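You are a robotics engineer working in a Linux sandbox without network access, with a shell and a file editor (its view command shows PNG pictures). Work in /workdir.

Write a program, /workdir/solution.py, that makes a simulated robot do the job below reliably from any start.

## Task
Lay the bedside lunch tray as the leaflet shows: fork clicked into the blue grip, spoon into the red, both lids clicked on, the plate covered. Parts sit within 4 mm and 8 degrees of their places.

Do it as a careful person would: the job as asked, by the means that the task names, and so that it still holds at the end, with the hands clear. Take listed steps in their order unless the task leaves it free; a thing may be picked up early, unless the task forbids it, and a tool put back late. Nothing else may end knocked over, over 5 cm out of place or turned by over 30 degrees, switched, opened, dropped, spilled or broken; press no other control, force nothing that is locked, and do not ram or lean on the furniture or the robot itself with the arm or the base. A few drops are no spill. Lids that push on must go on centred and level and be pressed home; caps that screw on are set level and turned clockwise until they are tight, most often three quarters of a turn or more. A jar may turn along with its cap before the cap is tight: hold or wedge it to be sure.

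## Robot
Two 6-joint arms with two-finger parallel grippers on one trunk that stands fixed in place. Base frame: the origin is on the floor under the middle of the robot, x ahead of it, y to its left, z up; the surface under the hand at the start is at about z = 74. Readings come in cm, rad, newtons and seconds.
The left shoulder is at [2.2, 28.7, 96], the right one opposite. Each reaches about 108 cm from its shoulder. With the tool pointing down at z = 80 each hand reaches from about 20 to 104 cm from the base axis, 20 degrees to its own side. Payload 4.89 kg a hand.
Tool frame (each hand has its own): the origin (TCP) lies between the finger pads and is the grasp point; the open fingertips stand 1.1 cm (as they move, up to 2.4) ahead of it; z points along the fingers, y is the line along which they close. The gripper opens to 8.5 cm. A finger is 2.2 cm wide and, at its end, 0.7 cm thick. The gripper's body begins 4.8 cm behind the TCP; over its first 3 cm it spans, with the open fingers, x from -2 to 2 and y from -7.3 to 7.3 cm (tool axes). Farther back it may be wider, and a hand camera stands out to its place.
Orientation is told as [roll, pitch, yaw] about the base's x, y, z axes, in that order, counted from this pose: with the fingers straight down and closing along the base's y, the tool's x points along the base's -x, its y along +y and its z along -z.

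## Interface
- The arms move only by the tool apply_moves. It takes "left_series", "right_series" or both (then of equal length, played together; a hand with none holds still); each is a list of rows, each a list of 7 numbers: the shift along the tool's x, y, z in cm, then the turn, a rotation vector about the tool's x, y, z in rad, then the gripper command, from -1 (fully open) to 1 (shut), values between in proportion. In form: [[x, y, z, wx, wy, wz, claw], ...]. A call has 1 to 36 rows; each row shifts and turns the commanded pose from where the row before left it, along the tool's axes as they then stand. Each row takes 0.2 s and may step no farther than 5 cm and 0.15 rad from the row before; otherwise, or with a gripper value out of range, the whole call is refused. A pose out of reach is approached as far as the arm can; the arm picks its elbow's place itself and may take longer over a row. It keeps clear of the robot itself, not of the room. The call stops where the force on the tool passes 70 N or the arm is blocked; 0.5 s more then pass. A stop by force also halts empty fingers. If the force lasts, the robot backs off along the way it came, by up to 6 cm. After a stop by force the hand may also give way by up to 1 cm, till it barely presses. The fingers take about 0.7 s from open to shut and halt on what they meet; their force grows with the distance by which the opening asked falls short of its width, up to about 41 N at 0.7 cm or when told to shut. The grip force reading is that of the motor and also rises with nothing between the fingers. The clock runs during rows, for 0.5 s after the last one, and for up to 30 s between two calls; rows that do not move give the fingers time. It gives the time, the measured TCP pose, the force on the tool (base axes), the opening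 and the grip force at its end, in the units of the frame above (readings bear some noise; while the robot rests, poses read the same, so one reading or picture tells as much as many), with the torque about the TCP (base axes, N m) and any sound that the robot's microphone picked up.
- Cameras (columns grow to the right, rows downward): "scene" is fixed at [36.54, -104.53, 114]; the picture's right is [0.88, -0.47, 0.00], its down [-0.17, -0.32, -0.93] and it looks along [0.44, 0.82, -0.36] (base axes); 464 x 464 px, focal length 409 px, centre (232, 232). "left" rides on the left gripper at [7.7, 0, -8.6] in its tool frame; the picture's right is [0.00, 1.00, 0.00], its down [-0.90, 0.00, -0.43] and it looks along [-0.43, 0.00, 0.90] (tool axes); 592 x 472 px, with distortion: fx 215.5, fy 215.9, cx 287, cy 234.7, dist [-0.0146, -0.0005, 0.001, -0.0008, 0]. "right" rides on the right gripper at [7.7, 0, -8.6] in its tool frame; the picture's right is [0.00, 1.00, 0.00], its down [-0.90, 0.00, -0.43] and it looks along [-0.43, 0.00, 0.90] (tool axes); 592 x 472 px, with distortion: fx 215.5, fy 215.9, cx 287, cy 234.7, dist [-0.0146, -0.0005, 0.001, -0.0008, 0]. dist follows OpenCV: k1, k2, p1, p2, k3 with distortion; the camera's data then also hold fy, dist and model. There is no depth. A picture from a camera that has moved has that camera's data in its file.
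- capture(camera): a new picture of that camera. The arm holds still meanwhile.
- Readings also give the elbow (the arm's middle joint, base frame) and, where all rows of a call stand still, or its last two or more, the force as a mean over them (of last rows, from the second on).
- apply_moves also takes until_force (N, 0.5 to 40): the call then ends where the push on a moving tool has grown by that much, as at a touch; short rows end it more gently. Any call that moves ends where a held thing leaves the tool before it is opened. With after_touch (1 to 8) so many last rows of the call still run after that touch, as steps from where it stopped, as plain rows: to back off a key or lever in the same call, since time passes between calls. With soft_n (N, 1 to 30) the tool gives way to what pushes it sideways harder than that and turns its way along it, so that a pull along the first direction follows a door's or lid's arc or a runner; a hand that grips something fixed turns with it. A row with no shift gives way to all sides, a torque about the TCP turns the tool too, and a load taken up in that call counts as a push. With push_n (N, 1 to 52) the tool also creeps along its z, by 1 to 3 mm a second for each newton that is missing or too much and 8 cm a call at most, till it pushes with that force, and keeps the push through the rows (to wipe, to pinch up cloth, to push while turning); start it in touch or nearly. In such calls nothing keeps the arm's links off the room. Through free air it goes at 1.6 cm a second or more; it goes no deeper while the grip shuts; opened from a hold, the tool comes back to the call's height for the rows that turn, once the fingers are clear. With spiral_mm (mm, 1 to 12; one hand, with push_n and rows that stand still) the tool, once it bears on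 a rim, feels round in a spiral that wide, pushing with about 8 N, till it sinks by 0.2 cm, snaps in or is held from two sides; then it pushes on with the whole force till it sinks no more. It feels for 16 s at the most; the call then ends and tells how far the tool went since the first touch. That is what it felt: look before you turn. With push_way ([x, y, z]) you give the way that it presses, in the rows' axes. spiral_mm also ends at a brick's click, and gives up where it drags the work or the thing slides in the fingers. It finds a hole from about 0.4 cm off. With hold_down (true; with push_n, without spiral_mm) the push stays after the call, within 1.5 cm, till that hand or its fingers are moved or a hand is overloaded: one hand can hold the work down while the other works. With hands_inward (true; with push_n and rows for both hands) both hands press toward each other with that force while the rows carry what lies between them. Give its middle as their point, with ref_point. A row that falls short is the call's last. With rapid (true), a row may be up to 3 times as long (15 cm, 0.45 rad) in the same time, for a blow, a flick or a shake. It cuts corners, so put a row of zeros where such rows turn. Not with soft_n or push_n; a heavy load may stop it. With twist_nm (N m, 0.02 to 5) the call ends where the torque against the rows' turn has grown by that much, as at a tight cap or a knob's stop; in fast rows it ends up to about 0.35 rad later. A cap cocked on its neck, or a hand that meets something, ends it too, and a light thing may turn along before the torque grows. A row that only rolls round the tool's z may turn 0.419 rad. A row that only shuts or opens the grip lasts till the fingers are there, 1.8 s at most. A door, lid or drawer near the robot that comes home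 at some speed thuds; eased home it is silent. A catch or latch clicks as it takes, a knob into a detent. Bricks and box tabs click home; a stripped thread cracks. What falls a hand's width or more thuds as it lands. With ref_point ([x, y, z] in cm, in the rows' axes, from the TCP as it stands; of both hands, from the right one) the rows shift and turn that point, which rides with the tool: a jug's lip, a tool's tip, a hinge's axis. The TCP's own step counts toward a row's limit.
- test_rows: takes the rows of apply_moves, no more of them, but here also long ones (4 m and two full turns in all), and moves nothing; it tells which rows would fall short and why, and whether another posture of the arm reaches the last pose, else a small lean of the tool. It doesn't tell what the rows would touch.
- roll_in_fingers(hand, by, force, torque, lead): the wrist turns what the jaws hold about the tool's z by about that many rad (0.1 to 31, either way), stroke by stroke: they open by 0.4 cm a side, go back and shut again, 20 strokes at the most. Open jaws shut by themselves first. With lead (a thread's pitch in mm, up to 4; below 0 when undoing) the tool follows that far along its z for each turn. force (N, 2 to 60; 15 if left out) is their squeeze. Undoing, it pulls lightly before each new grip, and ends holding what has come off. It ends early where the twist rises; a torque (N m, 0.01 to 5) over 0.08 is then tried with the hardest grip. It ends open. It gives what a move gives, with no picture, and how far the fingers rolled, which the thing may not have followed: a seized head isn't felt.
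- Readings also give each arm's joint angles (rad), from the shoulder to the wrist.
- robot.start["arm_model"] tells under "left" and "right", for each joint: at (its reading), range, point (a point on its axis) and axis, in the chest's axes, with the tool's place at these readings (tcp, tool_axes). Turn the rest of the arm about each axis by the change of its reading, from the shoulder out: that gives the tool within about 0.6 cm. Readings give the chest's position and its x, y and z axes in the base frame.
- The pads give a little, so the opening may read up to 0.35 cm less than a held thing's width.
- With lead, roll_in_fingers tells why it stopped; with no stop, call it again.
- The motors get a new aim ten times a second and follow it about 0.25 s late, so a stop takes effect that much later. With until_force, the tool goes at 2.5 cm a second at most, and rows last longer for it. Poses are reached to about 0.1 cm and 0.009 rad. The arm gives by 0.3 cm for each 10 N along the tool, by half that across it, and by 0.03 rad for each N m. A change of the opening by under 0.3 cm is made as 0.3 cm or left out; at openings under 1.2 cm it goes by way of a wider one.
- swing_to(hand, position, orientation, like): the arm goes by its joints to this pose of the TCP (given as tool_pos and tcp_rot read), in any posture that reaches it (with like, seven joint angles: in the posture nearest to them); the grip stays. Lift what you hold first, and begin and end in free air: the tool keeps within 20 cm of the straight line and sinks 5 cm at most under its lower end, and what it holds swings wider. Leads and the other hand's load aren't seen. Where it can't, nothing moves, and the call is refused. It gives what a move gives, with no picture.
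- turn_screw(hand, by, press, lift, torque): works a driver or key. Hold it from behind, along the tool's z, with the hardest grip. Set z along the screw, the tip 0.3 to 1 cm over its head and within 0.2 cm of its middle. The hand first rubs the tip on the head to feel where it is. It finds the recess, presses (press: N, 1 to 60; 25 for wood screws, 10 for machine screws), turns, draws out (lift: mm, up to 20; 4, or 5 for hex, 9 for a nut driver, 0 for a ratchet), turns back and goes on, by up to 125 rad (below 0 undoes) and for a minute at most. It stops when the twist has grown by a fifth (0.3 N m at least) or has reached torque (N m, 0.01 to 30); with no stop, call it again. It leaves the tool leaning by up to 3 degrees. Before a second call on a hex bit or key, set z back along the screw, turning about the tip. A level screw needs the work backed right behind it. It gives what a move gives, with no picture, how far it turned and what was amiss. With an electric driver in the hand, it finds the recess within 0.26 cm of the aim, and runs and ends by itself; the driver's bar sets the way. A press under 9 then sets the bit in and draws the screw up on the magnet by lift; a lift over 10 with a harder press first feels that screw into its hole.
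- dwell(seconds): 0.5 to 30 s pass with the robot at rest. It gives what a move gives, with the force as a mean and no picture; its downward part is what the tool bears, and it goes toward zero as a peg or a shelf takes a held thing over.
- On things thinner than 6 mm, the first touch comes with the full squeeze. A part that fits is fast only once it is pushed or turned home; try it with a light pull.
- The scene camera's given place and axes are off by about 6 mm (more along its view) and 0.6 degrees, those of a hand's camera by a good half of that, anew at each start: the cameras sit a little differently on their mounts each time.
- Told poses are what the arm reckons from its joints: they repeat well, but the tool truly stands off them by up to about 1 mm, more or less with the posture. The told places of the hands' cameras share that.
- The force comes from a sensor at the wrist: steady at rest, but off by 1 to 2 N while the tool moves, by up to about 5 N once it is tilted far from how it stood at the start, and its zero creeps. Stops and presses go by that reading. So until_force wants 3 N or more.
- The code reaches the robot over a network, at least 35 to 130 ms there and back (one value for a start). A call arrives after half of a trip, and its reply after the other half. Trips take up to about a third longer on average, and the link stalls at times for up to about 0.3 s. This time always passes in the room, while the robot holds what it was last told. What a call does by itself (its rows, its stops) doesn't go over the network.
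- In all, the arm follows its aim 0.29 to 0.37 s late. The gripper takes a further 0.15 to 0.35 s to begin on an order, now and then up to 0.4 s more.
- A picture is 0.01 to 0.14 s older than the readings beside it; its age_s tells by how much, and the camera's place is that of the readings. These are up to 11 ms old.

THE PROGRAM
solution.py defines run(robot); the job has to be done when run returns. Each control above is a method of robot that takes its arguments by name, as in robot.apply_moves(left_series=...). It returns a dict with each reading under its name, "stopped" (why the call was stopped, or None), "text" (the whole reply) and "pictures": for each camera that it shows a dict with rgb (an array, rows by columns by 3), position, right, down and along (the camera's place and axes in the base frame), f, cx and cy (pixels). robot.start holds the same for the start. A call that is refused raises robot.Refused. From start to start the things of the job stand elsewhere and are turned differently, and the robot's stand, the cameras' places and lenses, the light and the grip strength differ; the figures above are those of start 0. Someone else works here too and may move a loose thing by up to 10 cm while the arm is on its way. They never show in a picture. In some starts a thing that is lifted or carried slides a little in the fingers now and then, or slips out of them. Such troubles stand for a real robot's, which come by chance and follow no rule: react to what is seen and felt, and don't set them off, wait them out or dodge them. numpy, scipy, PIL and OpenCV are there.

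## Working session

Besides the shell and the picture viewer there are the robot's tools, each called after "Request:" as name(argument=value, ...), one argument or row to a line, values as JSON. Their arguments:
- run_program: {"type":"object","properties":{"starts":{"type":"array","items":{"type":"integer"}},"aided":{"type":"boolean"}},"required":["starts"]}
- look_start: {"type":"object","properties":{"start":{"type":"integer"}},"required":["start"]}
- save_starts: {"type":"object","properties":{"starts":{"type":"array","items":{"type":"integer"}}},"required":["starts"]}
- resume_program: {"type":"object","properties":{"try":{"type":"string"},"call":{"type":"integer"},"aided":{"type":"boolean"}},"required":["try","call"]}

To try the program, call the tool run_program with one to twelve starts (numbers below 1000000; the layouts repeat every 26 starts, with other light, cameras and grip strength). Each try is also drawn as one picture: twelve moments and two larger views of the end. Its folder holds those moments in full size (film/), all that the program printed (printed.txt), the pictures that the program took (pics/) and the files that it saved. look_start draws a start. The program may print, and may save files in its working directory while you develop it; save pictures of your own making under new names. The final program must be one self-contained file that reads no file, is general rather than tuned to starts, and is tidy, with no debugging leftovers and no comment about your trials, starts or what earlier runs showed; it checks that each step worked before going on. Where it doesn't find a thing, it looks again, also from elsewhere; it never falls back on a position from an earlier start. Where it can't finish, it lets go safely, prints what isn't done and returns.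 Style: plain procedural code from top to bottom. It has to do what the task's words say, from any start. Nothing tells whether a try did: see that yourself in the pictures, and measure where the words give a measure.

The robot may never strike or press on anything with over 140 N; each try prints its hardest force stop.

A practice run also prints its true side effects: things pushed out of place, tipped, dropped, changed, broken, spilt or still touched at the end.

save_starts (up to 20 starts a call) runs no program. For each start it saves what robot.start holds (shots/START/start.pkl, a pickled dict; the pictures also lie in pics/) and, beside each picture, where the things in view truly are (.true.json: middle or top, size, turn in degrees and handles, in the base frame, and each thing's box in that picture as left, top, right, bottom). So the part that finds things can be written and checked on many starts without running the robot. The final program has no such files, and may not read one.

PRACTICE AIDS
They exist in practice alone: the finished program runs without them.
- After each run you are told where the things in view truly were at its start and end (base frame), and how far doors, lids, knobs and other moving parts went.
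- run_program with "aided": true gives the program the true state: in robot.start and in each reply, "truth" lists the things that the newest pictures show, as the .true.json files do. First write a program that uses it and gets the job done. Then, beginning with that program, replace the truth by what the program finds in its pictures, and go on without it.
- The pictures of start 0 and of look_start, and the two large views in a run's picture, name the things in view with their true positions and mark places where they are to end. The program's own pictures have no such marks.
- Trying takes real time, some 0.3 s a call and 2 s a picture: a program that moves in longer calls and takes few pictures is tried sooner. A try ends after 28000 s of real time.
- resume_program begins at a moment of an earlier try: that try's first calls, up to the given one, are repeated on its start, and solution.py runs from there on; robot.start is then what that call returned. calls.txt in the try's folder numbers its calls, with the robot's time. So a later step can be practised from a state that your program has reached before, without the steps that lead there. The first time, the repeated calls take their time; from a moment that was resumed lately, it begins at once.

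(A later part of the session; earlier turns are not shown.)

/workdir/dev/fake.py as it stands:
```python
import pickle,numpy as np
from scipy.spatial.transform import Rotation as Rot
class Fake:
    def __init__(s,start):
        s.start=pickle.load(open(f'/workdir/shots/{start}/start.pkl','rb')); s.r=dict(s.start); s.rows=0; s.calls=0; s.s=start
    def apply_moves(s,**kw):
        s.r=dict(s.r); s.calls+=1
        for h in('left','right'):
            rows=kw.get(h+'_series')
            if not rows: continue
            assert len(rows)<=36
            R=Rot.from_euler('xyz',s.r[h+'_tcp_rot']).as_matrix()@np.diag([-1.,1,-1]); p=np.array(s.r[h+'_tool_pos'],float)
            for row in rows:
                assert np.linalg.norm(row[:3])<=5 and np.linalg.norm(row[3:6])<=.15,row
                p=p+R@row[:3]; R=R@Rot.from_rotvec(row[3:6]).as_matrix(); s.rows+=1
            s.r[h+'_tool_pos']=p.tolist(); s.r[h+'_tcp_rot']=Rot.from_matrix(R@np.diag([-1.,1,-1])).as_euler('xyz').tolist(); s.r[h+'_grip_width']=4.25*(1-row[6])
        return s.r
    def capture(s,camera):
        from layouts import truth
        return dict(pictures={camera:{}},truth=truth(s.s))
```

```bash
cd /workdir; cat src/e_task.py
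```

```text
# ----------------------------------------------------------------- looking

FOUND = 0.27
LOOSE = ("leaflet", "plate", "cover", "holder", "bowl", "bowl lid", "spout lid", "blue grip", "red grip",
         "pot", "card", "beaker", "cup", "rest", "spoon", "fork")
FOOT = {"card": 0.8, "fork": 1.4, "spoon": 1.4}
TOPPLING = ("blue grip", "red grip", "card", "beaker", "cup", "pot", "holder")
OVERVIEW = ((68, 42, 0, 0), (88, 38, 0, -12), (86, 10, 0, -12), (68, 8, 0, 0))
SECOND_LOOK = ((58, 55, -30, -20), (76, 58, 0, -15), (78, 24, 0, -25), (56, 16, 0, -15))
ROUND_ABOUT = ((0, -25), (-75, -25), (75, -25), (0, 25), (-140, -20), (0, 0), (-35, -35), (35, -35), (0, -45))
WIDE = (0.8, 0.6, 0.4, 0.25, 0.15, 0.1, 0.05)
ANY_WAY = (0.6, 0.6, 0.6, 0.15, 0.15, 0.15)

# Parts whose outline is the same end for end: dark and light points that tell, and the turn that swaps the ends.
HOLE = ring(0.25, 10), ring(0.95, 10), pose(z=10, roll=180)
MARKS = {"blue grip": HOLE, "red grip": HOLE,
         "card": (block((-2.2, 2.2), (0, 0), (3.6, 4.1)), block((-2.2, 2.2), (0, 0), (0.9, 1.4)), pose(z=5, pitch=180))}


def overview(stations=OVERVIEW):
    """Photograph the whole table from high above, each hand its own half."""
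    views = []
    for hand, side in SIDE.items():
        park(OTHER[hand])
        for x, y, yaw, lean in stations:
            travel(hand, pose(x, y * side, 107, yaw * side, lean) @ DOWN)
            views.append(photograph(hand))
    park("right")
    return views


def look_at(hand, target, away, stations, count=4):
    """Photograph a point from the first few of the stations (yaw, lean) that the hand can take."""
    views = []
    park(OTHER[hand])
    maps = relief(hand)
    for yaw, lean in stations:
        end = viewpoint(target, away, yaw * SIDE[hand], lean)
        if (len(views) < count and np.isfinite(strain(hand, end[None], opening(hand), maps)[0])
                and route(hand, tool(hand), end, opening(hand), maps) is not None):
            travel(hand, end)
            views.append(photograph(hand))
    return views


def look_round(target, away):
    """Photograph a point from several sides, with the nearer hand."""
    hand = "left" if target[1] > 0 else "right"
    park(OTHER[hand])
    jaws(hand, 8.5)
    return look_at(hand, target, away, ROUND_ABOUT)


def note(name, frame):
    """Keep a thing's pose; what lies on the tray goes with the tray, and a standing card has its stand."""
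    if name == "tray":
        for part in LAID:
            WORLD[part] = frame @ inv(WORLD["tray"]) @ WORLD[part]
    elif name == "card" and frame[2, 2] > 0.99 and np.abs((inv(WORLD["tray"]) @ frame)[:2, 3] / (20, 14)).max() > 1:
        WORLD["stand"] = frame @ pose(z=-FOOT["card"])
    WORLD[name] = frame


def postures(name):
    """The ways in which a thing can come to rest at the origin."""
    ways = [pose(yaw=yaw) for yaw in TURNS.get(name, (0,))]
    if name in TOPPLING:
        flat = pose(z=SOLIDS[name][0][:, 1].max(), roll=90) @ pose(*-middle(name))
        ways += [pose(yaw=yaw) @ flat for yaw in range(0, 180 if name in MARKS else 360, 12)]
    return ways


def calibrate(views, tray):
    """Fit the tray and, with it, how the cameras sit on their mounts."""
    return fit("tray", views, tray, (2, 2, 0, 0, 0, 0.1), mount_spread=(0.5,) * 3 + (0.01,) * 3, windows=WIDE)


def find_tray(views):
    """Search the middle of the table for the tray; give a rough pose."""
    screens = [screen(view, "tray") for view in views]
    for rough in scan("tray", views, screens, [pose(72, 0, TABLE, yaw) for yaw in range(0, 360, 10)], 28, 1.3, 1):
        ways = [rough @ pose(yaw=yaw + flip) for yaw in range(-6, 7, 2) for flip in (0, 180)]
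        for closer in scan("tray", views, screens, ways, 2, 0.4, 1):
            return closer
    raise RuntimeError("the tray is not found")


def find_set_out(name, views):
    """Search the whole table for a thing that stands as it was set out; give its pose and the grade."""
    turns, z = TURNS.get(name, (0,)), TABLE + FOOT.get(name, 0)
    if name == "leaflet":
        return find(name, views, [pose(102, 0, z, yaw) for yaw in turns], 30, 1.0)
    if name in CUTLERY and "rest" in WORLD:
        return find(name, views, [WORLD["rest"] @ pose(z=FOOT[name], yaw=yaw) for yaw in range(-12, 13, 4)], 4, 0.3)
    return best(find(name, views, [pose(79, y, z, yaw) for yaw in turns], 37, 0.7) for y in (-35, 35))


def survey():
    """Find the tray and every loose thing, and calibrate both cameras on the tray."""
    views = []
    WORLD.clear()
    for stations in (OVERVIEW, SECOND_LOOK):
        views += overview(stations)
        tray, grade = calibrate(views, find_tray(views))
        if grade > FOUND:
            note("tray", tray)
            for name in [name for name in LOOSE if name not in WORLD]:
                frame, grade = find_set_out(name, views)
                if grade > FOUND:
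                    note(name, frame)
            if WORLD.keys() >= set(LOOSE):
                break
    if "tray" not in WORLD:
        raise RuntimeError("the tray is not found")
    close = [view for hand in ("right", "left") for view in
             look_at(hand, WORLD["tray"][:3, 3], 24, ((-60, -20), (0, -5), (110, -5), (-130, -10)))]
    note("tray", calibrate(views + close, WORLD["tray"])[0])
    for name in WORLD.keys() & set(LOOSE):
        note(name, fit(name, views, WORLD[name], resting(name, WORLD[name]), windows=WIDE)[0])


def right_way_round(name, views, frame):
    """Turn a pose end for end if the part's dark mark shows at the other end."""
    dark, light, swap = MARKS[name]
    votes = []
    for way in (frame, frame @ swap):
        votes.append(0.0)
        for view in views:
            points = [place(way, dark), place(way, light)]
            sight = camera_of(view)[:3, 3] - points[0][0]
            facing = abs(sight @ way[:3, 1]) if name == "card" else sight @ way[:3, 2]
            free = lookup(screen(view, name), project(view, points[0])) < points[0][:, 2]
            if facing > 0.25 * norm(sight) and free.all():
                low, high = (lookup(view["tone"][..., 0], project(view, part)).mean() + 10 for part in points)
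                votes[-1] += np.log(high / low) - 0.1
    return frame if votes[0] >= votes[1] else frame @ swap


def loosely(name):
    """How far a rough pose may be off if nothing is known of how the thing lies."""
    return (0.4, 0.8, 0.4, 0.12, 0.05, 0.08) if name in CUTLERY else (0.6, 0.6, 0.6, 0.15, 0.15, 0.15)


def find_fallen(name, views, last):
    """Search round a part's last known pose, however it lies there; a near fit counts for more."""
    x, y = place(last, np.concatenate(SOLIDS[name])).mean(0)[:2]
    frames = [pose(x, y, TABLE + z) @ way for z in (0.1, 0.8, 1.6, 2.6, 4.0) for way in postures(name)]
    near = best([find(name, views, frames, 5, 0.45, loosely(name), 12), find(name, views, [last], 3, 0.5, loosely(name))])
    far = near if near[1] > 0.65 else find(name, views, frames, 13, 0.6, loosely(name), 20)
    return far if far[1] > 1.12 * near[1] else near


def search(name):
    """Find a part that is not where it was: near that place, however it lies, or else anywhere."""
    last = WORLD.pop(name, None)
    frame, grade = None, 0.0
    if last is not None:
        x, y = middle(name, last)[:2]
        views = look_round((x, y, TABLE + 2), 28)
        frames = [pose(x, y, TABLE + z) @ way for z in (0.1, 0.8, 1.6, 2.6, 4.0) for way in postures(name)]
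        frame, grade = best([find(name, views, frames, 12, 0.6, ANY_WAY), find(name, views, [last], 3, 0.5, ANY_WAY)])
    if grade < 0.4:
        views = overview()
        frame, grade = best([(frame, grade)] + [
            find(name, views, [pose(79, y, TABLE + z) @ way for way in postures(name)], 37, 0.7, ANY_WAY)
            for y in (-35, 35) for z in (0, FOOT.get(name, FLOOR))])
    if grade > FOUND - 0.07:
        WORLD[name] = frame
        views = look_round(middle(name, frame), 20)
        frame, grade = find(name, views, [frame @ pose(yaw=yaw) for yaw in twirls(name)], 1.5, 0.3, ANY_WAY)
    if grade < FOUND:
        WORLD.pop(name, None)
        raise RuntimeError("the %s is not found" % name)
    if name in MARKS and abs(frame[2, 2]) < 0.8:
        frame = right_way_round(name, views, frame)
    if name == "card" and last is not None and frame[:3, 0] @ last[:3, 0] < 0:
        frame = frame @ pose(yaw=180)
    note(name, pose(*frame[:3, 3], heading(frame)) if frame[2, 2] > np.cos(np.radians(3)) else frame)


def twirls(name):
    """Turns about a part's own axis that leave its outline much the same."""
    return TURNS[name] if name in ("plate", "holder", "spout lid") else (0,)


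def recheck(name, view):
    """Correct a resting part's pose from a close picture; give how far it was off, in cm."""
    before = WORLD[name]
    frame, grade = fit(name, [view], before, resting(name, before))
    other, other_grade = find(name, [view], [before @ pose(yaw=yaw) for yaw in twirls(name)], 2.5, 0.3)
    if other_grade > 1.05 * grade:
        frame, grade = other, other_grade
    if grade < FOUND:
        raise RuntimeError("the %s is not where it was" % name)
    note(name, frame)
    return apart(before, frame)


def recheck_load(hand):
    """See how the held part sits in the fingers, and whether it has slid; give the picture."""
    view = photograph(hand)
    name = HELD[hand][0]
    pads, deep = tool(hand) @ pose(z=1.5), name not in CUTLERY
    frame, grade = fit(name, [view], WORLD[name], (0.15, 0.05, 0, 0.02 * deep, 0.03 * deep, 0.03), pivot=pads)
    slid = hunt(name, [view], [screen(view, name)], WORLD[name], (0.9, 0, 0.9 * deep, 0, 0.15 * deep, 0), pads)
    slid, slid_grade = fit(name, [view], slid, (0.15, 0.05, 0.15 * deep, 0.02 * deep, 0.03 * deep, 0.03), pivot=pads)
    if slid_grade > 1.1 * grade and apart(frame, slid) > 0.7:
        frame, grade = slid, slid_grade
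    if grade > FOUND:
        HELD[hand] = name, inv(tool(hand)) @ frame
        WORLD[name] = frame
    return view


def covered(name):
    return any(STEPS[part][0] == name for part in LAID)


def gone(name, view):
    """Tell whether a picture that should show a thing plainly does not."""
    points = place(WORLD[name], sample(LINES[name], spacing_for(name, 40))[0])
    plain = (lookup(screen(view, name), project(view, points)) < points[:, 2]).mean() > (0.35 if name == "tray" else 0.7)
    return (plain and distance(camera_of(view), WORLD[name]) < 48
            and fit(name, [view], WORLD[name], resting(name, WORLD[name]))[1] < FOUND - 0.07)


def watch(view, target):
    """Find again whatever has left its place, by this picture; tell whether anything had."""
    names = [name for name in WORLD.keys() - {target, "rest", "stand"} if not covered(name) and gone(name, view)]
    for name in names:
        if name == "leaflet":
            frame, grade = find_set_out(name, overview())
            WORLD[name] = frame if grade > FOUND else WORLD[name]
        elif name == "tray" or name in LAID:
            inspect()
        else:
            search(name)
    return bool(names)


def goal_of(name):
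    """Where a part belongs: on what carries it, but turned as the tray is."""
    base, local, _ = STEPS[name]
    spin = 0 if base == "tray" else heading(inv(WORLD[base]) @ goal_of(base))
    return WORLD[base] @ pose(yaw=spin) @ local


def misplaced(name):
    """How far a part lies from its place, as a share of the 4 mm and 8 degrees that are allowed."""
    error = inv(goal_of(name)) @ WORLD[name]
    shift = middle(name, WORLD[name]) - middle(name, goal_of(name))
    if name in CRADLES and not covered(name):
        shift -= np.clip(shift @ WORLD[name][:3, 2], -0.3, 0.6) * WORLD[name][:3, 2]
    period = GRASPS[name]["period"]
    turn = abs((heading(error) + period / 2) % period - period / 2) if period > 10 else 0
    return max(norm(shift * [1, 1, 0.7]) / 0.4, turn / 8, angle(error[:3, 2], (0, 0, 1)) / 8)


def inspect():
    """Measure the tray again and see that what was laid on it is still in place."""
    views = look_round(WORLD["tray"][:3, 3], 27)
    tray, grade = fit("tray", views, WORLD["tray"], (0.5, 0.5, 0, 0, 0, 0.03), windows=WIDE)
    if grade < 0.4:
        note("tray", find_tray(overview()))
        views = look_round(WORLD["tray"][:3, 3], 27)
        tray, grade = fit("tray", views, WORLD["tray"], (1, 1, 0, 0, 0, 0.05), windows=WIDE)
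    note("tray", tray)
    for name in [name for name in LAID if not covered(name)]:
        frame, grade = fit(name, views, WORLD[name], resting(name, WORLD[name]))
        WORLD[name] = frame if grade > FOUND else WORLD[name]
        if name not in CUTLERY + tuple(LIDS) and (grade < FOUND or misplaced(name) > 1):
            LAID.remove(name)


# ---------------------------------------------------------------- handling

NUDGES = ((0, 0), (0, 0), (0, 0.17), (0, -0.17), (0.17, 0), (-0.17, 0),
          (0.25, 0.25), (-0.25, -0.25), (0.25, -0.25), (-0.25, 0.25), (0, 0))


def take(name, goal):
    """Grasp a part so that it can go to a goal; give the hand, and the goal turned to suit the grasp."""
    spec = GRASPS[name]
    watched = 0
    for _ in range(7):
        choice = plan(name, WORLD[name], goal())
        if choice is None:
            raise RuntimeError("no hand can take the %s to its place" % name)
        hand, grasp, shy, end = choice
        park(OTHER[hand])
        if watched == 0:
            watched = 1
            views = look_at(hand, (WORLD[name] + end)[:3, 3] / 2, 36, ((0, 0), (0, -20), (-40, -30)), 1)
            if any(watch(view, name) for view in views):
                continue
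        jaws(hand, spec["gap"])
        travel(hand, backed_off(WORLD[name] @ grasp))
        if recheck(name, photograph(hand)) > 0.8:
            continue
        settle(hand, backed_off(WORLD[name] @ grasp, 0.8))
        view = photograph(hand)
        if recheck(name, view) > 0.25:
            continue
        if watched < 3 and watch(view, name):
            watched += 1
            continue
        aim = WORLD[name] @ grasp @ pose(z=min(shy, 0.3))
        if not move(hand, aim, 0.6, until_force=4):
            settle(hand, aim)
        if distance(tool(hand), aim) < 0.3 + min(shy, 0.4):
            jaws(hand, spec["squeeze"])
            if abs(opening(hand) - spec["width"]) < min(0.5, 0.6 * spec["width"]):
                in_tool = inv(grasp)
                in_tool[2, 3] = (inv(tool(hand)) @ WORLD[name])[2, 3]
                HELD[hand] = name, in_tool
                STATE["origin"] = WORLD[name] = tool(hand) @ in_tool
                return hand, end
            jaws(hand, spec["gap"])
        move(hand, backed_off(tool(hand)))
        break
    raise RuntimeError("the %s could not be grasped" % name)


def lift(hand):
    move(hand, pose(z=2.5) @ tool(hand), 1.0)
    recheck_load(hand)


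def let_go(hand):
    """Open the fingers a little and draw them back."""
    name, _ = HELD.pop(hand)
    jaws(hand, GRASPS[name]["width"] + 0.8)
    move(hand, backed_off(tool(hand), 0.5), 1.0)
    jaws(hand, GRASPS[name]["gap"])
    move(hand, backed_off(tool(hand), 0.5))


def put(hand, goal, depth):
    """Lower the held part into its place, feeling for the way in, and let go."""
    name = HELD[hand][0]

    def aim(x, y, z):
        return pose(*WORLD["tray"][:3, :3] @ (x, y, z)) @ goal @ inv(HELD[hand][1])

    travel(hand, aim(0, 0, depth + 1.5))
    for count, (x, y) in enumerate(NUDGES, 1):
        if gone("tray", recheck_load(hand)):
            raise RuntimeError("the tray is not where it was")
        settle(hand, aim(x, y, depth + 0.5))
        move(hand, aim(x, y, -0.7), 0.2, until_force=3)
        if tool(hand)[2, 3] < aim(x, y, 0.3 if count < len(NUDGES) else 0.9)[2, 3]:
            return let_go(hand)
        move(hand, aim(x, y, depth + 1.2), 1.0)
    raise RuntimeError("the %s does not go into its place" % name)


def put_back(hand):
    """Set the held part down where it was taken, or else where it is."""
    try:
        travel(hand, pose(z=2.0) @ STATE["origin"] @ inv(HELD[hand][1]))
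    finally:
        if hand in HELD:
            move(hand, pose(z=TABLE - tool(hand)[2, 3]) @ tool(hand), 0.3, until_force=3)
            let_go(hand)


def stopovers(name):
    """Places for a part that no single grasp takes to its goal, likeliest first."""
    if name in CRADLES:
        yield goal_of(name) @ HOLE[2], STEPS[name][2]
    spots = np.array([(x, y, TABLE) for x in range(-6, 30, 3) for y in range(-48, 49, 3)]) + WORLD["tray"][:3, 3] * [1, 0, 0]
    room = norm(np.concatenate(SOLIDS[name]) - middle(name), axis=1).max() + 1.5
    around_spots = spots[:, None] + np.concatenate([ring(radius, 0.1) for radius in np.linspace(0, room, 6)])
    spots = spots[headroom(relief("left", skip=[name])[2:3], around_spots)[0] > 0]
    spots = spots[np.argsort(norm(spots - (WORLD[name] + goal_of(name))[:3, 3] / 2, axis=1))]
    upright = [way for way in postures(name) if way[2, 2] > 0.9 and name != "card"]
    lying = [pose(yaw=yaw) @ postures(name)[-1] for yaw in range(0, 360, 45) if name in TOPPLING]
    for ways in (upright[::len(upright) // 4 + 1], lying):
        for spot in spots[:36:9]:
            for way in ways:
                yield pose(*spot) @ way, 0.3


def make_takeable(name):
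    """Where no grasp suits both a part's present pose and its goal, set it down elsewhere first."""
    if plan(name, WORLD[name], goal_of(name)) is None:
        for stop, depth in stopovers(name):
            if plan(name, WORLD[name], stop) is not None and plan(name, stop, goal_of(name)) is not None:
                hand, end = take(name, lambda: stop)
                lift(hand)
                put(hand, end, depth)
                recheck(name, photograph(hand))
                return park(hand)


def hold_tray(hand, clear_of):
    """Press the tray onto the table with closed fingertips, out of the other hand's way."""
    maps = relief(hand, extra=clear_of)
    spots = np.array([(u, v, FLOOR + 1.0) for u in range(-16, 17, 2) for v in range(-9, 6, 2)])
    ways = [pose(yaw=yaw * SIDE[hand], pitch=-lean) @ DOWN @ pose(z=-tip_ahead(0))
            for yaw in (-90, -60, -30) for lean in (20, 30, 40)]
    tools = np.array([pose(*tip) @ way for tip in place(WORLD["tray"], spots) for way in ways])
    costs = approach_strain(hand, pose(z=-0.5) @ tools, 0.0, maps)
    costs += 0.1 * norm(tools[:, :2, 3] - tool(OTHER[hand])[:2, 3], axis=1)
    if not np.isfinite(costs.min()):
        raise RuntimeError("no room to hold the tray")
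    end = tools[costs.argmin()]
    jaws(hand, 0.0)
    travel(hand, backed_off(end))
    move(hand, end)
    if not move(hand, pose(z=-1.4) @ end, 0.2, until_force=4):
        raise RuntimeError("the tray is not felt")
    send(hand, np.zeros((5, 6)), push_n=30, push_way=[float(k) for k in -end[2, :3]], hold_down=True)


def push_till_click(hand, way, most):
    """Push in small steps along a direction; tell whether it clicked before the force got that high."""
    rest, clicks = np.array(STATE["reading"][hand + "_wrist_force"]), STATE["clicks"]
    row = np.r_[0.12 * way @ tool(hand)[:3, :3], 0, 0, 0]
    for _ in range(30):
        send(hand, [row])
        force = (rest - STATE["reading"][hand + "_wrist_force"]) @ way
        if STATE["clicks"] > clicks or force > most:
            break
    send(hand, [-row * force / 6])
    return STATE["clicks"] > clicks


def thread(hand, name):
    """Bring the held cutlery's handle into the mouth of its grip and slide it in till it meets the catch."""
    grip, _, depth = STEPS[name]

    def aim(x, y, z):
        return goal_of(name) @ pose(x, y, z) @ inv(HELD[hand][1])

    travel(hand, aim(0, depth + 1.5, 1.0))
    hold_tray(OTHER[hand], arm_pieces(hand, aim(0, 0, 0)))
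    for x, z in NUDGES:
        recheck(grip, recheck_load(hand))
        settle(hand, aim(x, depth + 0.6, 1.5 * z))
        move(hand, aim(x, 0.5, 1.5 * z), 0.3, until_force=4)
        if distance(tool(hand), aim(0, 0, 0)) < 2.0:
            return
        move(hand, aim(x, depth + 1.2, 1.5 * z), 0.5)
    raise RuntimeError("the %s does not go into its grip" % name)


def insert(name):
    """Click a piece of cutlery into its grip while the other hand holds the tray."""
    x, y, z = (inv(goal_of(name)) @ WORLD[name])[:3, 3]
    started = np.hypot(x, z) < 0.7 and -1 < y < 3.5 and angle(WORLD[name][:3, 1], goal_of(name)[:3, 1]) < 12
    if not started:
        make_takeable(name)
    hand, _ = take(name, lambda: WORLD[name] if started else goal_of(name))
    if started:
        hold_tray(OTHER[hand], arm_pieces(hand, tool(hand)))
    else:
        lift(hand)
        thread(hand, name)
    clicked = push_till_click(hand, -goal_of(name)[:3, 1], 28)
    let_go(hand)
    move(OTHER[hand], pose(z=2.0) @ backed_off(tool(OTHER[hand])))
    view = photograph(hand)
    recheck(STEPS[name][0], view)
    if not clicked:
        raise RuntimeError("the %s did not click into its grip" % name)
    WORLD[name] = goal_of(name)


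def press_lid(name):
    """Press a lid home with a fingertip on either side of its knob or spout."""
    height, drop = LIDS[name]
    width = 3.4
    turns = (0, 180) if name == "spout lid" else range(0, 360, 15)
    tools = np.array([WORLD[name] @ pose(z=height + 0.4, yaw=90 + yaw) @ DOWN @ pose(z=-tip_ahead(width)) for yaw in turns])
    for hand in sorted(SIDE, key=lambda side: distance(tool(side), WORLD[name])):
        costs = approach_strain(hand, tools, width, relief(hand, skip=[name]))
        if np.isfinite(costs.min()):
            break
        park(hand)
    else:
        raise RuntimeError("the %s cannot be reached" % name)
    end = tools[costs.argmin()]
    park(OTHER[hand])
    jaws(hand, width)
    travel(hand, pose(z=4.0) @ end)
    settle(hand, end)
    clicked = push_till_click(hand, np.array([0, 0, -1.0]), 52)
    move(hand, backed_off(end), 1.0)
    if not clicked:
        raise RuntimeError("the %s did not click on" % name)
    WORLD[name] = WORLD[name] @ pose(z=-drop)


def lay(name, again):
    """Do one step of the leaflet; on a later attempt, first see where things have got to."""
    for hand in list(HELD):
        put_back(hand)
    if again or name not in WORLD:
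        search(name)
    if again:
        inspect()
    for hand in SIDE:
        park(hand)
    if name in CUTLERY:
        return insert(name)
    if misplaced(name) > 0.9 or name in LIDS and again > 2:
        make_takeable(name)
        hand, end = take(name, lambda: goal_of(name))
        lift(hand)
        put(hand, end, STEPS[name][2])
        recheck(name, photograph(hand))
        if misplaced(name) > 0.8:
            raise RuntimeError("the %s is not quite in its place" % name)
    if name in LIDS:
        press_lid(name)


def attempt(step, *arguments):
    """Run a step and tell whether it worked."""
    try:
        step(*arguments)
    except RuntimeError as problem:
        print("%.0f s: %s" % (STATE["reading"]["t"], problem))
        return False
    return True


def lay_all(tries):
    """Work through the steps that are still to do, each as soon as what it rests on is laid."""
    while True:
        due = [name for name, (base, _, _) in STEPS.items()
               if name not in LAID and base in LAID + ["tray"] and tries[name] < 8]
        if not due:
            return
        tries[due[0]] += 1
        if attempt(lay, due[0], tries[due[0]] - 1):
            LAID.append(due[0])
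            if due[0] == CUTLERY[-1]:
                attempt(inspect)


def run(robot):
    begin(robot)
    if attempt(survey) or attempt(survey):
        tries = dict.fromkeys(STEPS, 0)
        for _ in range(3):
            lay_all(tries)
            for hand in list(HELD):
                attempt(put_back, hand)
            laid = len(LAID)
            if attempt(inspect) and len(LAID) == laid:
                break
    for hand in SIDE:
        attempt(park, hand)
    left_over = [name for name in STEPS if name not in LAID or misplaced(name) > 1]
    print("not done: " + ", ".join(left_over) if left_over else "the tray is laid")
```

```bash
cd /workdir/dev; cat lib.py ed.py build.sh wrap.py inj.py; echo ------; cat t_cover.py; echo -----; cat t_search.py; echo ----; cat cases.py; echo; cat judge.py
```

```text
import sys,time,glob,pickle,os; os.environ['OMP_NUM_THREADS']='1'; sys.path[:0]=['/workdir','/workdir/dev']
import tw
exec(compile(''.join(open(f'/workdir/src/{n}.py').read() for n in('a_model','b_plan','c_move','d_see','e_task')),'SRC','exec'))
np.set_printoptions(suppress=True,linewidth=200,precision=3)
class Rep:
    def capture(s,camera): return dict(pictures={camera:s.p})
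def reset():
    STATE.clear(); WORLD.clear(); HELD.clear(); LAID.clear()
    STATE.update(robot=Rep(),claw={},shoulder={h:np.array([6,42.*s,96]) for h,s in SIDE.items()},mount={h:np.eye(4) for h in SIDE})
def view_of(snap):
    p,t,l,h=snap[:4]; STATE['robot'].p=p; STATE['reading']=l; v=photograph(h); v['rgb']=p['rgb']; v['truth']=t; return v
def snaps(folder):
    S=pickle.load(open(folder+'/snaps.pkl','rb'))
    files=sorted((f for f in glob.glob(folder+'/pics/*.png') if not f.split('/')[-1].startswith('000_')),key=lambda f:int(f.split('/')[-1].split('_')[0]))
    for s,f in zip(S,files[len(files)-len(S):] if len(files)>len(S) else files): s['file']=f; s['folder']=folder
    return S
def restore(s):
    reset(); WORLD.update(s['world']); HELD.update(s['held']); LAID.extend(s['laid']); STATE['mount']=dict(s['mount'])
    return load_view(s)
def load_view(s):
    p=dict(s['pic']); p['rgb']=cv2.imread(s['file'])[:,:,::-1].copy()
    v=view_of((p,s['truth'],s['reading'],s['hand'])); v['id']=s['id']; return v
def draw(v,items,scale=2,box=None,gain=1.3,hidden=None,text=None):
    im=np.clip(cv2.resize(v['rgb'][:,:,::-1],None,fx=scale,fy=scale,interpolation=cv2.INTER_CUBIC)*gain,0,255).astype(np.uint8); allp=[]
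    if hidden is not None: im[cv2.resize(hidden,None,fx=scale,fy=scale,interpolation=0)>900,0]=160
    for n,f in items:
        P=sample(outline(n,f,v)+(RIDGES if n=='tray' else []),spacing_for(n,60))[0]; uv=project(v,place(f,P)); allp.append(uv)
        for x,y in ((uv+.5)*scale-.5).round().astype(int):
            if 0<=x<im.shape[1] and 0<=y<im.shape[0]: cv2.circle(im,(int(x),int(y)),1,(0,255,0),-1)
    if box:
        c=np.clip(np.median(allp[0],0)*scale,box//2,[im.shape[1]-box//2,im.shape[0]-box//2]).astype(int); im=im[c[1]-box//2:c[1]+box//2,c[0]-box//2:c[0]+box//2].copy()
    if text: cv2.putText(im,text,(4,14),0,.45,(0,255,255))
    return im
from view import grid
def wrap(a,p=360): return (a+p/2)%p-p/2
A,B,C,D,E=['/workdir/src/%s.py'%n for n in('a_model','b_plan','c_move','d_see','e_task')]
def sub(f,a,b,n=1):
    s=open(f).read(); assert a in s,(f,a); open(f,'w').write(s.replace(a,b,n))
def between(f,a,b,new):
    s=open(f).read(); i=s.index(a); j=s.index(b,i+1) if b else len(s); open(f,'w').write(s[:i]+new+s[j:])
#!/bin/bash
cd /workdir; cat src/a_model.py src/b_plan.py src/c_move.py src/d_see.py src/e_task.py $@ > solution.py; python -m pyflakes solution.py 2>/dev/null; python -c "import ast;ast.parse(open('solution.py').read())"; wc -l solution.py


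# ---- development logging
import pickle as _pk, time as _tm, traceback as _tb, inspect as _ins, warnings as _wn, random as _rd
_wn.simplefilter('ignore')
np.set_printoptions(suppress=True, precision=2, linewidth=200)
_L = open('log.txt', 'w'); _S = []; _depth = [0]; _T = {}; _done = set(); _msgs = []
_INJECT = globals().get('_INJECT', {})
def _log(*a): _L.write(' '.join(map(str, ('%6.1f' % STATE.get('reading', {}).get('t', 0), '  ' * _depth[0]) + a)) + '\n'); _L.flush()
_print = print
def print(*a): _log('PRINT', *a); _msgs.append(a[0])
_TN = {'tray': 'bedside tray', 'plate': 'lipped plate', 'cover': 'plate cover', 'bowl': 'pea soup bowl', 'bowl lid': 'soup bowl lid', 'holder': 'two-handled holder', 'pot': 'peach dessert pot', 'cup': 'tablet cup', 'beaker': 'feeding beaker', 'card': 'diet card', 'spout lid': 'spout lid', 'fork': 'short fork', 'spoon': 'short spoon', 'blue grip': 'weighted grip', 'red grip': 'weighted grip'}
def _cmp(n):
    T = [t for t in (STATE['robot'].last or {}).get('truth') or [] if t['name'] == _TN.get(n)]
    if not T or n not in WORLD: return ''
    P = np.concatenate(SOLIDS[n]); c = place(WORLD[n], (P.min(0) + P.max(0))[None] / 2)[0]
    t = min(T, key=lambda t: norm(c - t['centre']))
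    return 'ERR %s %s tilt %.0f/%s yaw %.0f/%s' % (n, c - t['centre'], angle(WORLD[n][:3, 1 if n in CUTLERY else 2], (0, 0, 1)), t['tilt'], heading(WORLD[n]), t['yaw'])
def _fmt(x):
    if isinstance(x, np.ndarray) and x.shape == (4, 4):
        return '<%.2f %.2f %.2f|%.0f %.0f %.0f>' % (*x[:3, 3], *Rotation.from_matrix(x[:3, :3]).as_euler('ZYX', degrees=True))
    if isinstance(x, (tuple, list)): return '(' + ', '.join(_fmt(y) for y in x[:4]) + (' ..' if len(x) > 4 else '') + ')'
    if isinstance(x, dict): return 'v%s' % x.get('id')
    if isinstance(x, (float, np.floating)): return '%.2f' % x
    return 'f' if callable(x) else str(x)[:60]
def _wrap(n, head):
    f = globals()[n]
    def g(*a, **k):
        if head: _log('>', n, _fmt(a))
        _depth[0] += 1; t0 = _tm.process_time()
        try: r = f(*a, **k)
        except Exception as e:
            _depth[0] -= 1; _log('!', n, repr(e)); raise
        _depth[0] -= 1
        if n == 'fit' and _ins.currentframe().f_back.f_code.co_name == 'find' or n == 'gone' and not r: return r
        e = _cmp(a[0]) if n in ('recheck', 'search') else _cmp(HELD[a[0]][0]) if n == 'recheck_load' else _cmp('tray') if n in ('inspect', 'survey') else ''
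        if not head or r is not None or e: _log('=', n, _fmt(a[:1]) if not head else '', '->', _fmt(r), e, '%.0fs' % (_tm.process_time() - t0) if _tm.process_time() - t0 > 5 else '')
        return r
    globals()[n] = g
class _Robot:
    def __init__(s, r): s.r = r; s.start = r.start; s.n = 0; s.last = None; s.Refused = r.Refused
    def capture(s, camera):
        s.n += 1; r = s.r.capture(camera=camera); s.last = r
        return r
    def apply_moves(s, **k):
        s.n += 1; h = 'left' if 'left_series' in k else 'right'; rows = k[h + '_series']
        if h in HELD and len(rows) > 6 and HELD[h][0] not in _done and 'travel' in [f.function for f in _ins.stack(0)]:
            n = HELD[h][0]; _done.add(n)
            if _rd.random() < _INJECT.get(n, 0):
                i = _rd.randrange(0, len(rows) - 4); rows = [list(x) for x in rows[:i + 4]]; k[h + '_series'] = rows
                for x in rows[i:]: x[6] = max(-1, 1 - (GRASPS[n]['width'] + 2.0) / 4.25)
                _log('INJECT', n, i)
        r = s.r.apply_moves(**k); extra = ' '.join('%s=%s' % (a[:5], b) for a, b in k.items() if 'series' not in a and 'way' not in a)
        _log('.%d' % s.n, h[0], len(rows), extra, np.array(r[h + '_tool_pos']), 'F', np.array(r[h + '_wrist_force']), 'w', r[h + '_grip_width'], 'g', r[h + '_grip_force'], r.get('heard') or '', (r['stopped'] or '').split(': ', 1)[-1][:45], '' if r['stopped'] or 'short' not in r['text'] and 'meet' not in r['text'] else r['text'][:300].replace('\n', ' '))
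        return r
_photo = photograph
def photograph(hand):
    v = _photo(hand); R = STATE['robot']; v['id'] = R.n; fr = _ins.stack(0)
    tag = '/'.join('%s:%s' % (f.function, f.frame.f_locals.get('name', '')) for f in fr[1:] if f.function not in ('g', 'run') and f.frame.f_globals is globals())
    _S.append(dict(id=R.n, hand=hand, tag=tag, line=fr[1].lineno, pic={k: x for k, x in R.last['pictures'][hand].items() if k != 'rgb'}, truth=R.last.get('truth'),
                   reading={k: x for k, x in STATE['reading'].items() if k not in ('pictures', 'arm_model', 'truth', 'text')}, world=dict(WORLD), held=dict(HELD), laid=list(LAID), mount=dict(STATE['mount']),
                   claw=dict(STATE['claw']), origin=STATE.get('origin')))
    _log('photo', R.n, hand, tag.split('/')[0])
    return v
for _n in ('lay', 'take', 'put', 'thread', 'hold_tray', 'press_lid', 'search', 'survey', 'push_till_click', 'put_back', 'inspect'):
    if _n in globals(): _wrap(_n, True)
for _n in ('plan', 'fit', 'find', 'recheck', 'recheck_load', 'gone', 'right_way_round', 'misplaced'): _wrap(_n, False)
_run = run
def run(robot):
    try: _run(_Robot(robot))
    except Exception as e:
        _log(_tb.format_exc()); _print('CRASH', repr(e))
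    finally:
        _pk.dump(_S, open('snaps.pkl', 'wb')); _print(len(_msgs) - 1, 'problems;', *_msgs[-1:], 'cpu %.0f' % _tm.process_time())
_INJECT = dict.fromkeys(STEPS, 0.3); _INJECT.update(dict.fromkeys(("blue grip", "red grip", "fork", "spoon", "card", "beaker"), 0.5))
------
"""coverage of recovery planning over made-up drop outcomes"""
__name__='x'; exec(open('t_dry.py').read()); exec(open('cases.py').read())
def rest_on(n,f,maps):
    P=place(f,np.concatenate(SOLIDS[n])); c=middle(n,f); c=P.mean(0)
    T=np.array([(a,b) for a in np.r_[-.42:.43:.035] for b in np.r_[-.42:.43:.035]])
    F=pose(*c)@twist(np.c_[np.zeros((len(T),3)),T,np.zeros(len(T))])@pose(*-c)@f
    h=headroom(maps[:1],place(F,np.concatenate(SOLIDS[n])))[0]; k=(-h+.3*norm(T,axis=1)).argmin()
    return None if np.abs(T[k]).max()>.4 else pose(z=-h[k])@F[k]
def setup(s,n):
    f=fake.Fake(s); f.r.update(left_grip_force=9,right_grip_force=9); f.start=f.r; begin(f); survey()
    if n not in WORLD: return None
    if 'stand' not in WORLD and 'card' in WORLD: note('card',WORLD['card'])
    for m in STEPS:
        if m==n: break
        WORLD[m]=goal_of(m); LAID.append(m)
    return f
def trial(s,n,rng):
    if setup(s,n) is None: return None
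    c=plan(n,WORLD[n],goal_of(n))
    if c is None: return None
    hand,grasp,_,end=c; a=pose(z=2.5)@WORLD[n]; b=pose(z=STEPS[n][2]+1.5)@end
    if n in CUTLERY: b=goal_of(n)@pose(0,6.5,1)
    path=route(hand,a@grasp,b@grasp,GRASPS[n]['width'],relief(hand,[n]),[place(inv(grasp),p) for p in SOLIDS[n]])
    if path is None: return None
    f=path[rng.integers(len(path))]@inv(grasp); x,y=place(f,np.concatenate(SOLIDS[n])).mean(0)[:2]
    if n in TOPPLING and n!='holder' and (rng.random()<.7 or n in CRADLES):
        r=3; f=pose(x+rng.normal()*r*(n!='card'),y+rng.normal()*r*(n!='card'),74,rng.uniform(0,360) if n!='card' else heading(f)+rng.normal()*15)@pose(roll=rng.choice([-90,90]))@pose(*-middle(n))
    else: f=pose(*f[:2,3]+rng.normal(size=2),74,heading(f)+rng.normal()*10)
    f=rest_on(n,f,terrain(solids([n])))
    if f is None or middle(n,f)[0]<58: return None
    WORLD[n]=f; park('left'); park('right'); W=dict(WORLD); L=list(LAID)
    try: lay(n,0); return 'ok',f,W,L
    except RuntimeError as e: return str(e),f,W,L
if sys.argv[0]=='t_cover.py':
  for n in sys.argv[2:]:
    rng=np.random.default_rng(5); res=[]; t0=time.time(); fails=[]
    while len(res)<int(sys.argv[1]):
        s=int(rng.integers(12)); r=trial(s,n,rng)
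        if r:
            res.append(r[0]=='ok')
            if r[0]!='ok': fails.append((s,n)+r); print('  ',s,n,r[0],'mid',middle(n,r[1]).round(1),'tray uv',place(inv(WORLD['tray']),middle(n,r[1])[None])[0,:2].round(1),fm(r[1]),flush=True)
    print(n,'ok %d/%d'%(sum(res),len(res)),'%.0fs'%(time.time()-t0),flush=True); pickle.dump(fails,open('../tmp/fails_%s.pkl'%n.replace(' ',''),'wb'))
-----
exec(open('lib.py').read()); exec(open('cases.py').read())
ks=range(int(sys.argv[1]),len(CASES),2) if sys.argv[2]=='all' else map(int,sys.argv[1:]); out={}
for k in ks:
    c,V,W=load_case(k); n=c['name']; t=c['truth']
    if norm((c['last']-t['centre'])[:2])>20: continue
    t0=time.time(); f,g=find_fallen(n,V,pose(*c['last'][:2],78)@pose(*-middle(n)))
    e=norm(centre(n,f)-t['centre']); out[k]=f
    print(k,n,'g%.2f e%.2f tilt %.0f/%d %.0fs'%(g,e,tilt(n,f),t['tilt'],time.time()-t0),'BAD' if e>.5 else '',flush=True)
pickle.dump(out,open('../tmp/found%s.pkl'%sys.argv[1],'wb'))
----
CASES=pickle.load(open('../tmp/cases.pkl','rb')); _SN={}
def load_case(k):
    c=CASES[k]; S=_SN.setdefault(c['folder'],None) or snaps(c['folder']); _SN.clear(); _SN[c['folder']]=S
    restore(S[c['first'][0]]); V=[load_view(S[i]) for i in c['first']]; W=[load_view(S[i]) for i in c['second']]
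    WORLD.pop(c['name'],None)
    return c,V,W
def centre(n,f):
    P=np.concatenate(SOLIDS[n]); return place(f,(P.min(0)+P.max(0))[None]/2)[0]
def tilt(n,f): return angle(f[:3,1 if n in CUTLERY else 2],(0,0,1))
def fm(f): return '<%.1f %.1f %.1f|%.0f %.0f %.0f>'%(*f[:3,3],*Rotation.from_matrix(f[:3,:3]).as_euler('ZYX',degrees=True))

from lib import *
# end state from the last truth of each thing
Z={'plate':76.3,'bowl':77.05,'holder':77.2,'pot':76.9,'cup':76.2,'card':77.2,'cover':79.85,'beaker':79.7,'bowl lid':80.2,'spout lid':85.0,'fork':76.7,'spoon':76.5}
UV={'plate':RINGS['plate'],'cover':RINGS['plate'],'bowl':RINGS['bowl'],'bowl lid':RINGS['bowl'],'holder':RINGS['holder'],'beaker':RINGS['holder'],'spout lid':RINGS['holder'],'pot':RINGS['pot'],'cup':RINGS['cup'],'card':(-14.5,10),'fork':(1.8,-0.85),'spoon':(6.6,-1.15)}
def judge(T):
    tr=T['bedside tray']; F=pose(*tr['centre'][:2],74,tr['yaw']); out=[]
    for k,t in T.items():
        n=tw.NAMES.get(k)
        if n not in UV: continue
        u=place(inv(F),np.array([t['centre']]))[0]; e=u[:2]-UV[n][:2]; dz=t['centre'][2]-Z[n]; dy=wrap(t['yaw']-tr['yaw']+180*(n in CUTLERY),GRASPS[n]['period']) if GRASPS[n]['period']>10 else 0
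        tl=t['tilt']-90*(n in CUTLERY)
        out.append('%s%s(%.2f %.2f %.1f%s%s)'%('!!' if norm(e)>.35 or abs(dz)>.15 or abs(dy)>5 or abs(tl)>4 else '',n,*e,dz,' y%d'%dy if dy else '',' t%d'%tl if tl else ''))
    return ' '.join(out)
for d in sorted(sum((glob.glob('../runs/'+a) for a in sys.argv[1:]),[])):
    T={}
    for s in snaps(d):
        for t in s['truth'] or []: T[t['name']]=t
    print(d[8:],judge(T))
```

```bash
cd /workdir; ls runs | tail -30; cat dev/t_dry.py; df -h . | tail -1; du -sh runs tmp
```

```text
010_start12
011_start12
012_start12
013_start12
014_start12
015_start12
016_start12
017_start12
018_start12
019_start0
019_start1
019_start10
019_start11
019_start2
019_start3
019_start4
019_start5
019_start6
019_start7
019_start8
019_start9
020_start0
020_start1
020_start4
021_start0
021_start10
021_start2
021_start3
021_start5
021_start6
"""dry run with perfect sight: planning only"""
exec(open('lib.py').read())
import fake
from layouts import truth
note_=[]; cur={}
def survey():
    s=STATE['robot'].s; park('left'); park('right')
    fs=glob.glob(f'/workdir/runs/019_start{s}/snap_001_survey.pkl')
    W=tw.layout(fs[0].rsplit('/',1)[0])[0] if fs else tw.world_of(truth(s))
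    if 'leaflet' not in W: W['leaflet']=pose(W['tray'][0,3]+31,W['tray'][1,3],74,-90)
    WORLD.update(W); cur['miss']=[n for n in STEPS if n not in W]
photograph=lambda h:None; recheck=lambda n,v:0; recheck_load=lambda h:None; gone=lambda n,v:False; watch=lambda v,t:False; inspect=lambda:None
def search(n):
    if n not in WORLD: raise RuntimeError('unseen')
push_till_click=lambda *a:True
_jaws=jaws; _move=move; _follow=follow; _take=take
def take(name,goal):
    cur['name']=name; return _take(name,goal)
def jaws(h,w):
    n=cur.get('name'); fr=sys._getframe(1)
    if fr.f_code.co_name=='take' and w==GRASPS[n]['squeeze']: w=GRASPS[n]['width']
    _jaws(h,w)
def move(h,end,step=2.,**o):
    fn=sys._getframe(1).f_code.co_name
    if fn=='put' and o: end=pose(z=.7)@end
    r=_move(h,end,step,**o)
    return 'touch' if fn=='hold_tray' and o else r
def follow(h,path,step=3.5,**o):
    if len(path)>2 and h in HELD:
        n,it=HELD[h]; z=place(path@it,np.concatenate(SOLIDS[n]))[...,2].min(1)-74; d=norm(np.diff(path[:,:3,3],axis=0),axis=1)
        note_.append('%s%s %s%.0f/%.1f/%.0f'%(n[:2],n.split()[-1][0]*(' ' in n),h[0],d.sum(),(z[1:]@d)/d.sum(),z.max()))
    return _follow(h,path,step,**o)
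fake.Fake.Refused=KeyError
if __name__=='__main__':
  for s in map(int,sys.argv[1:]):
    f=fake.Fake(s); f.r.update(left_grip_force=9,right_grip_force=9); f.start=f.r; note_.clear(); t=time.time(); msgs=[]; print0=print
    globals()['print']=lambda *a,**k:msgs.append(a[0].split(': ')[-1])
    run(f); del globals()['print']
    print(s,' '.join(note_),cur['miss'],set(msgs)-{'the tray is laid','unseen'},f.calls,f.rows,round(time.time()-t),flush=True)
/dev/vda        252G  3.6G   78G   5% /
2.0G	runs
20M	tmp
```

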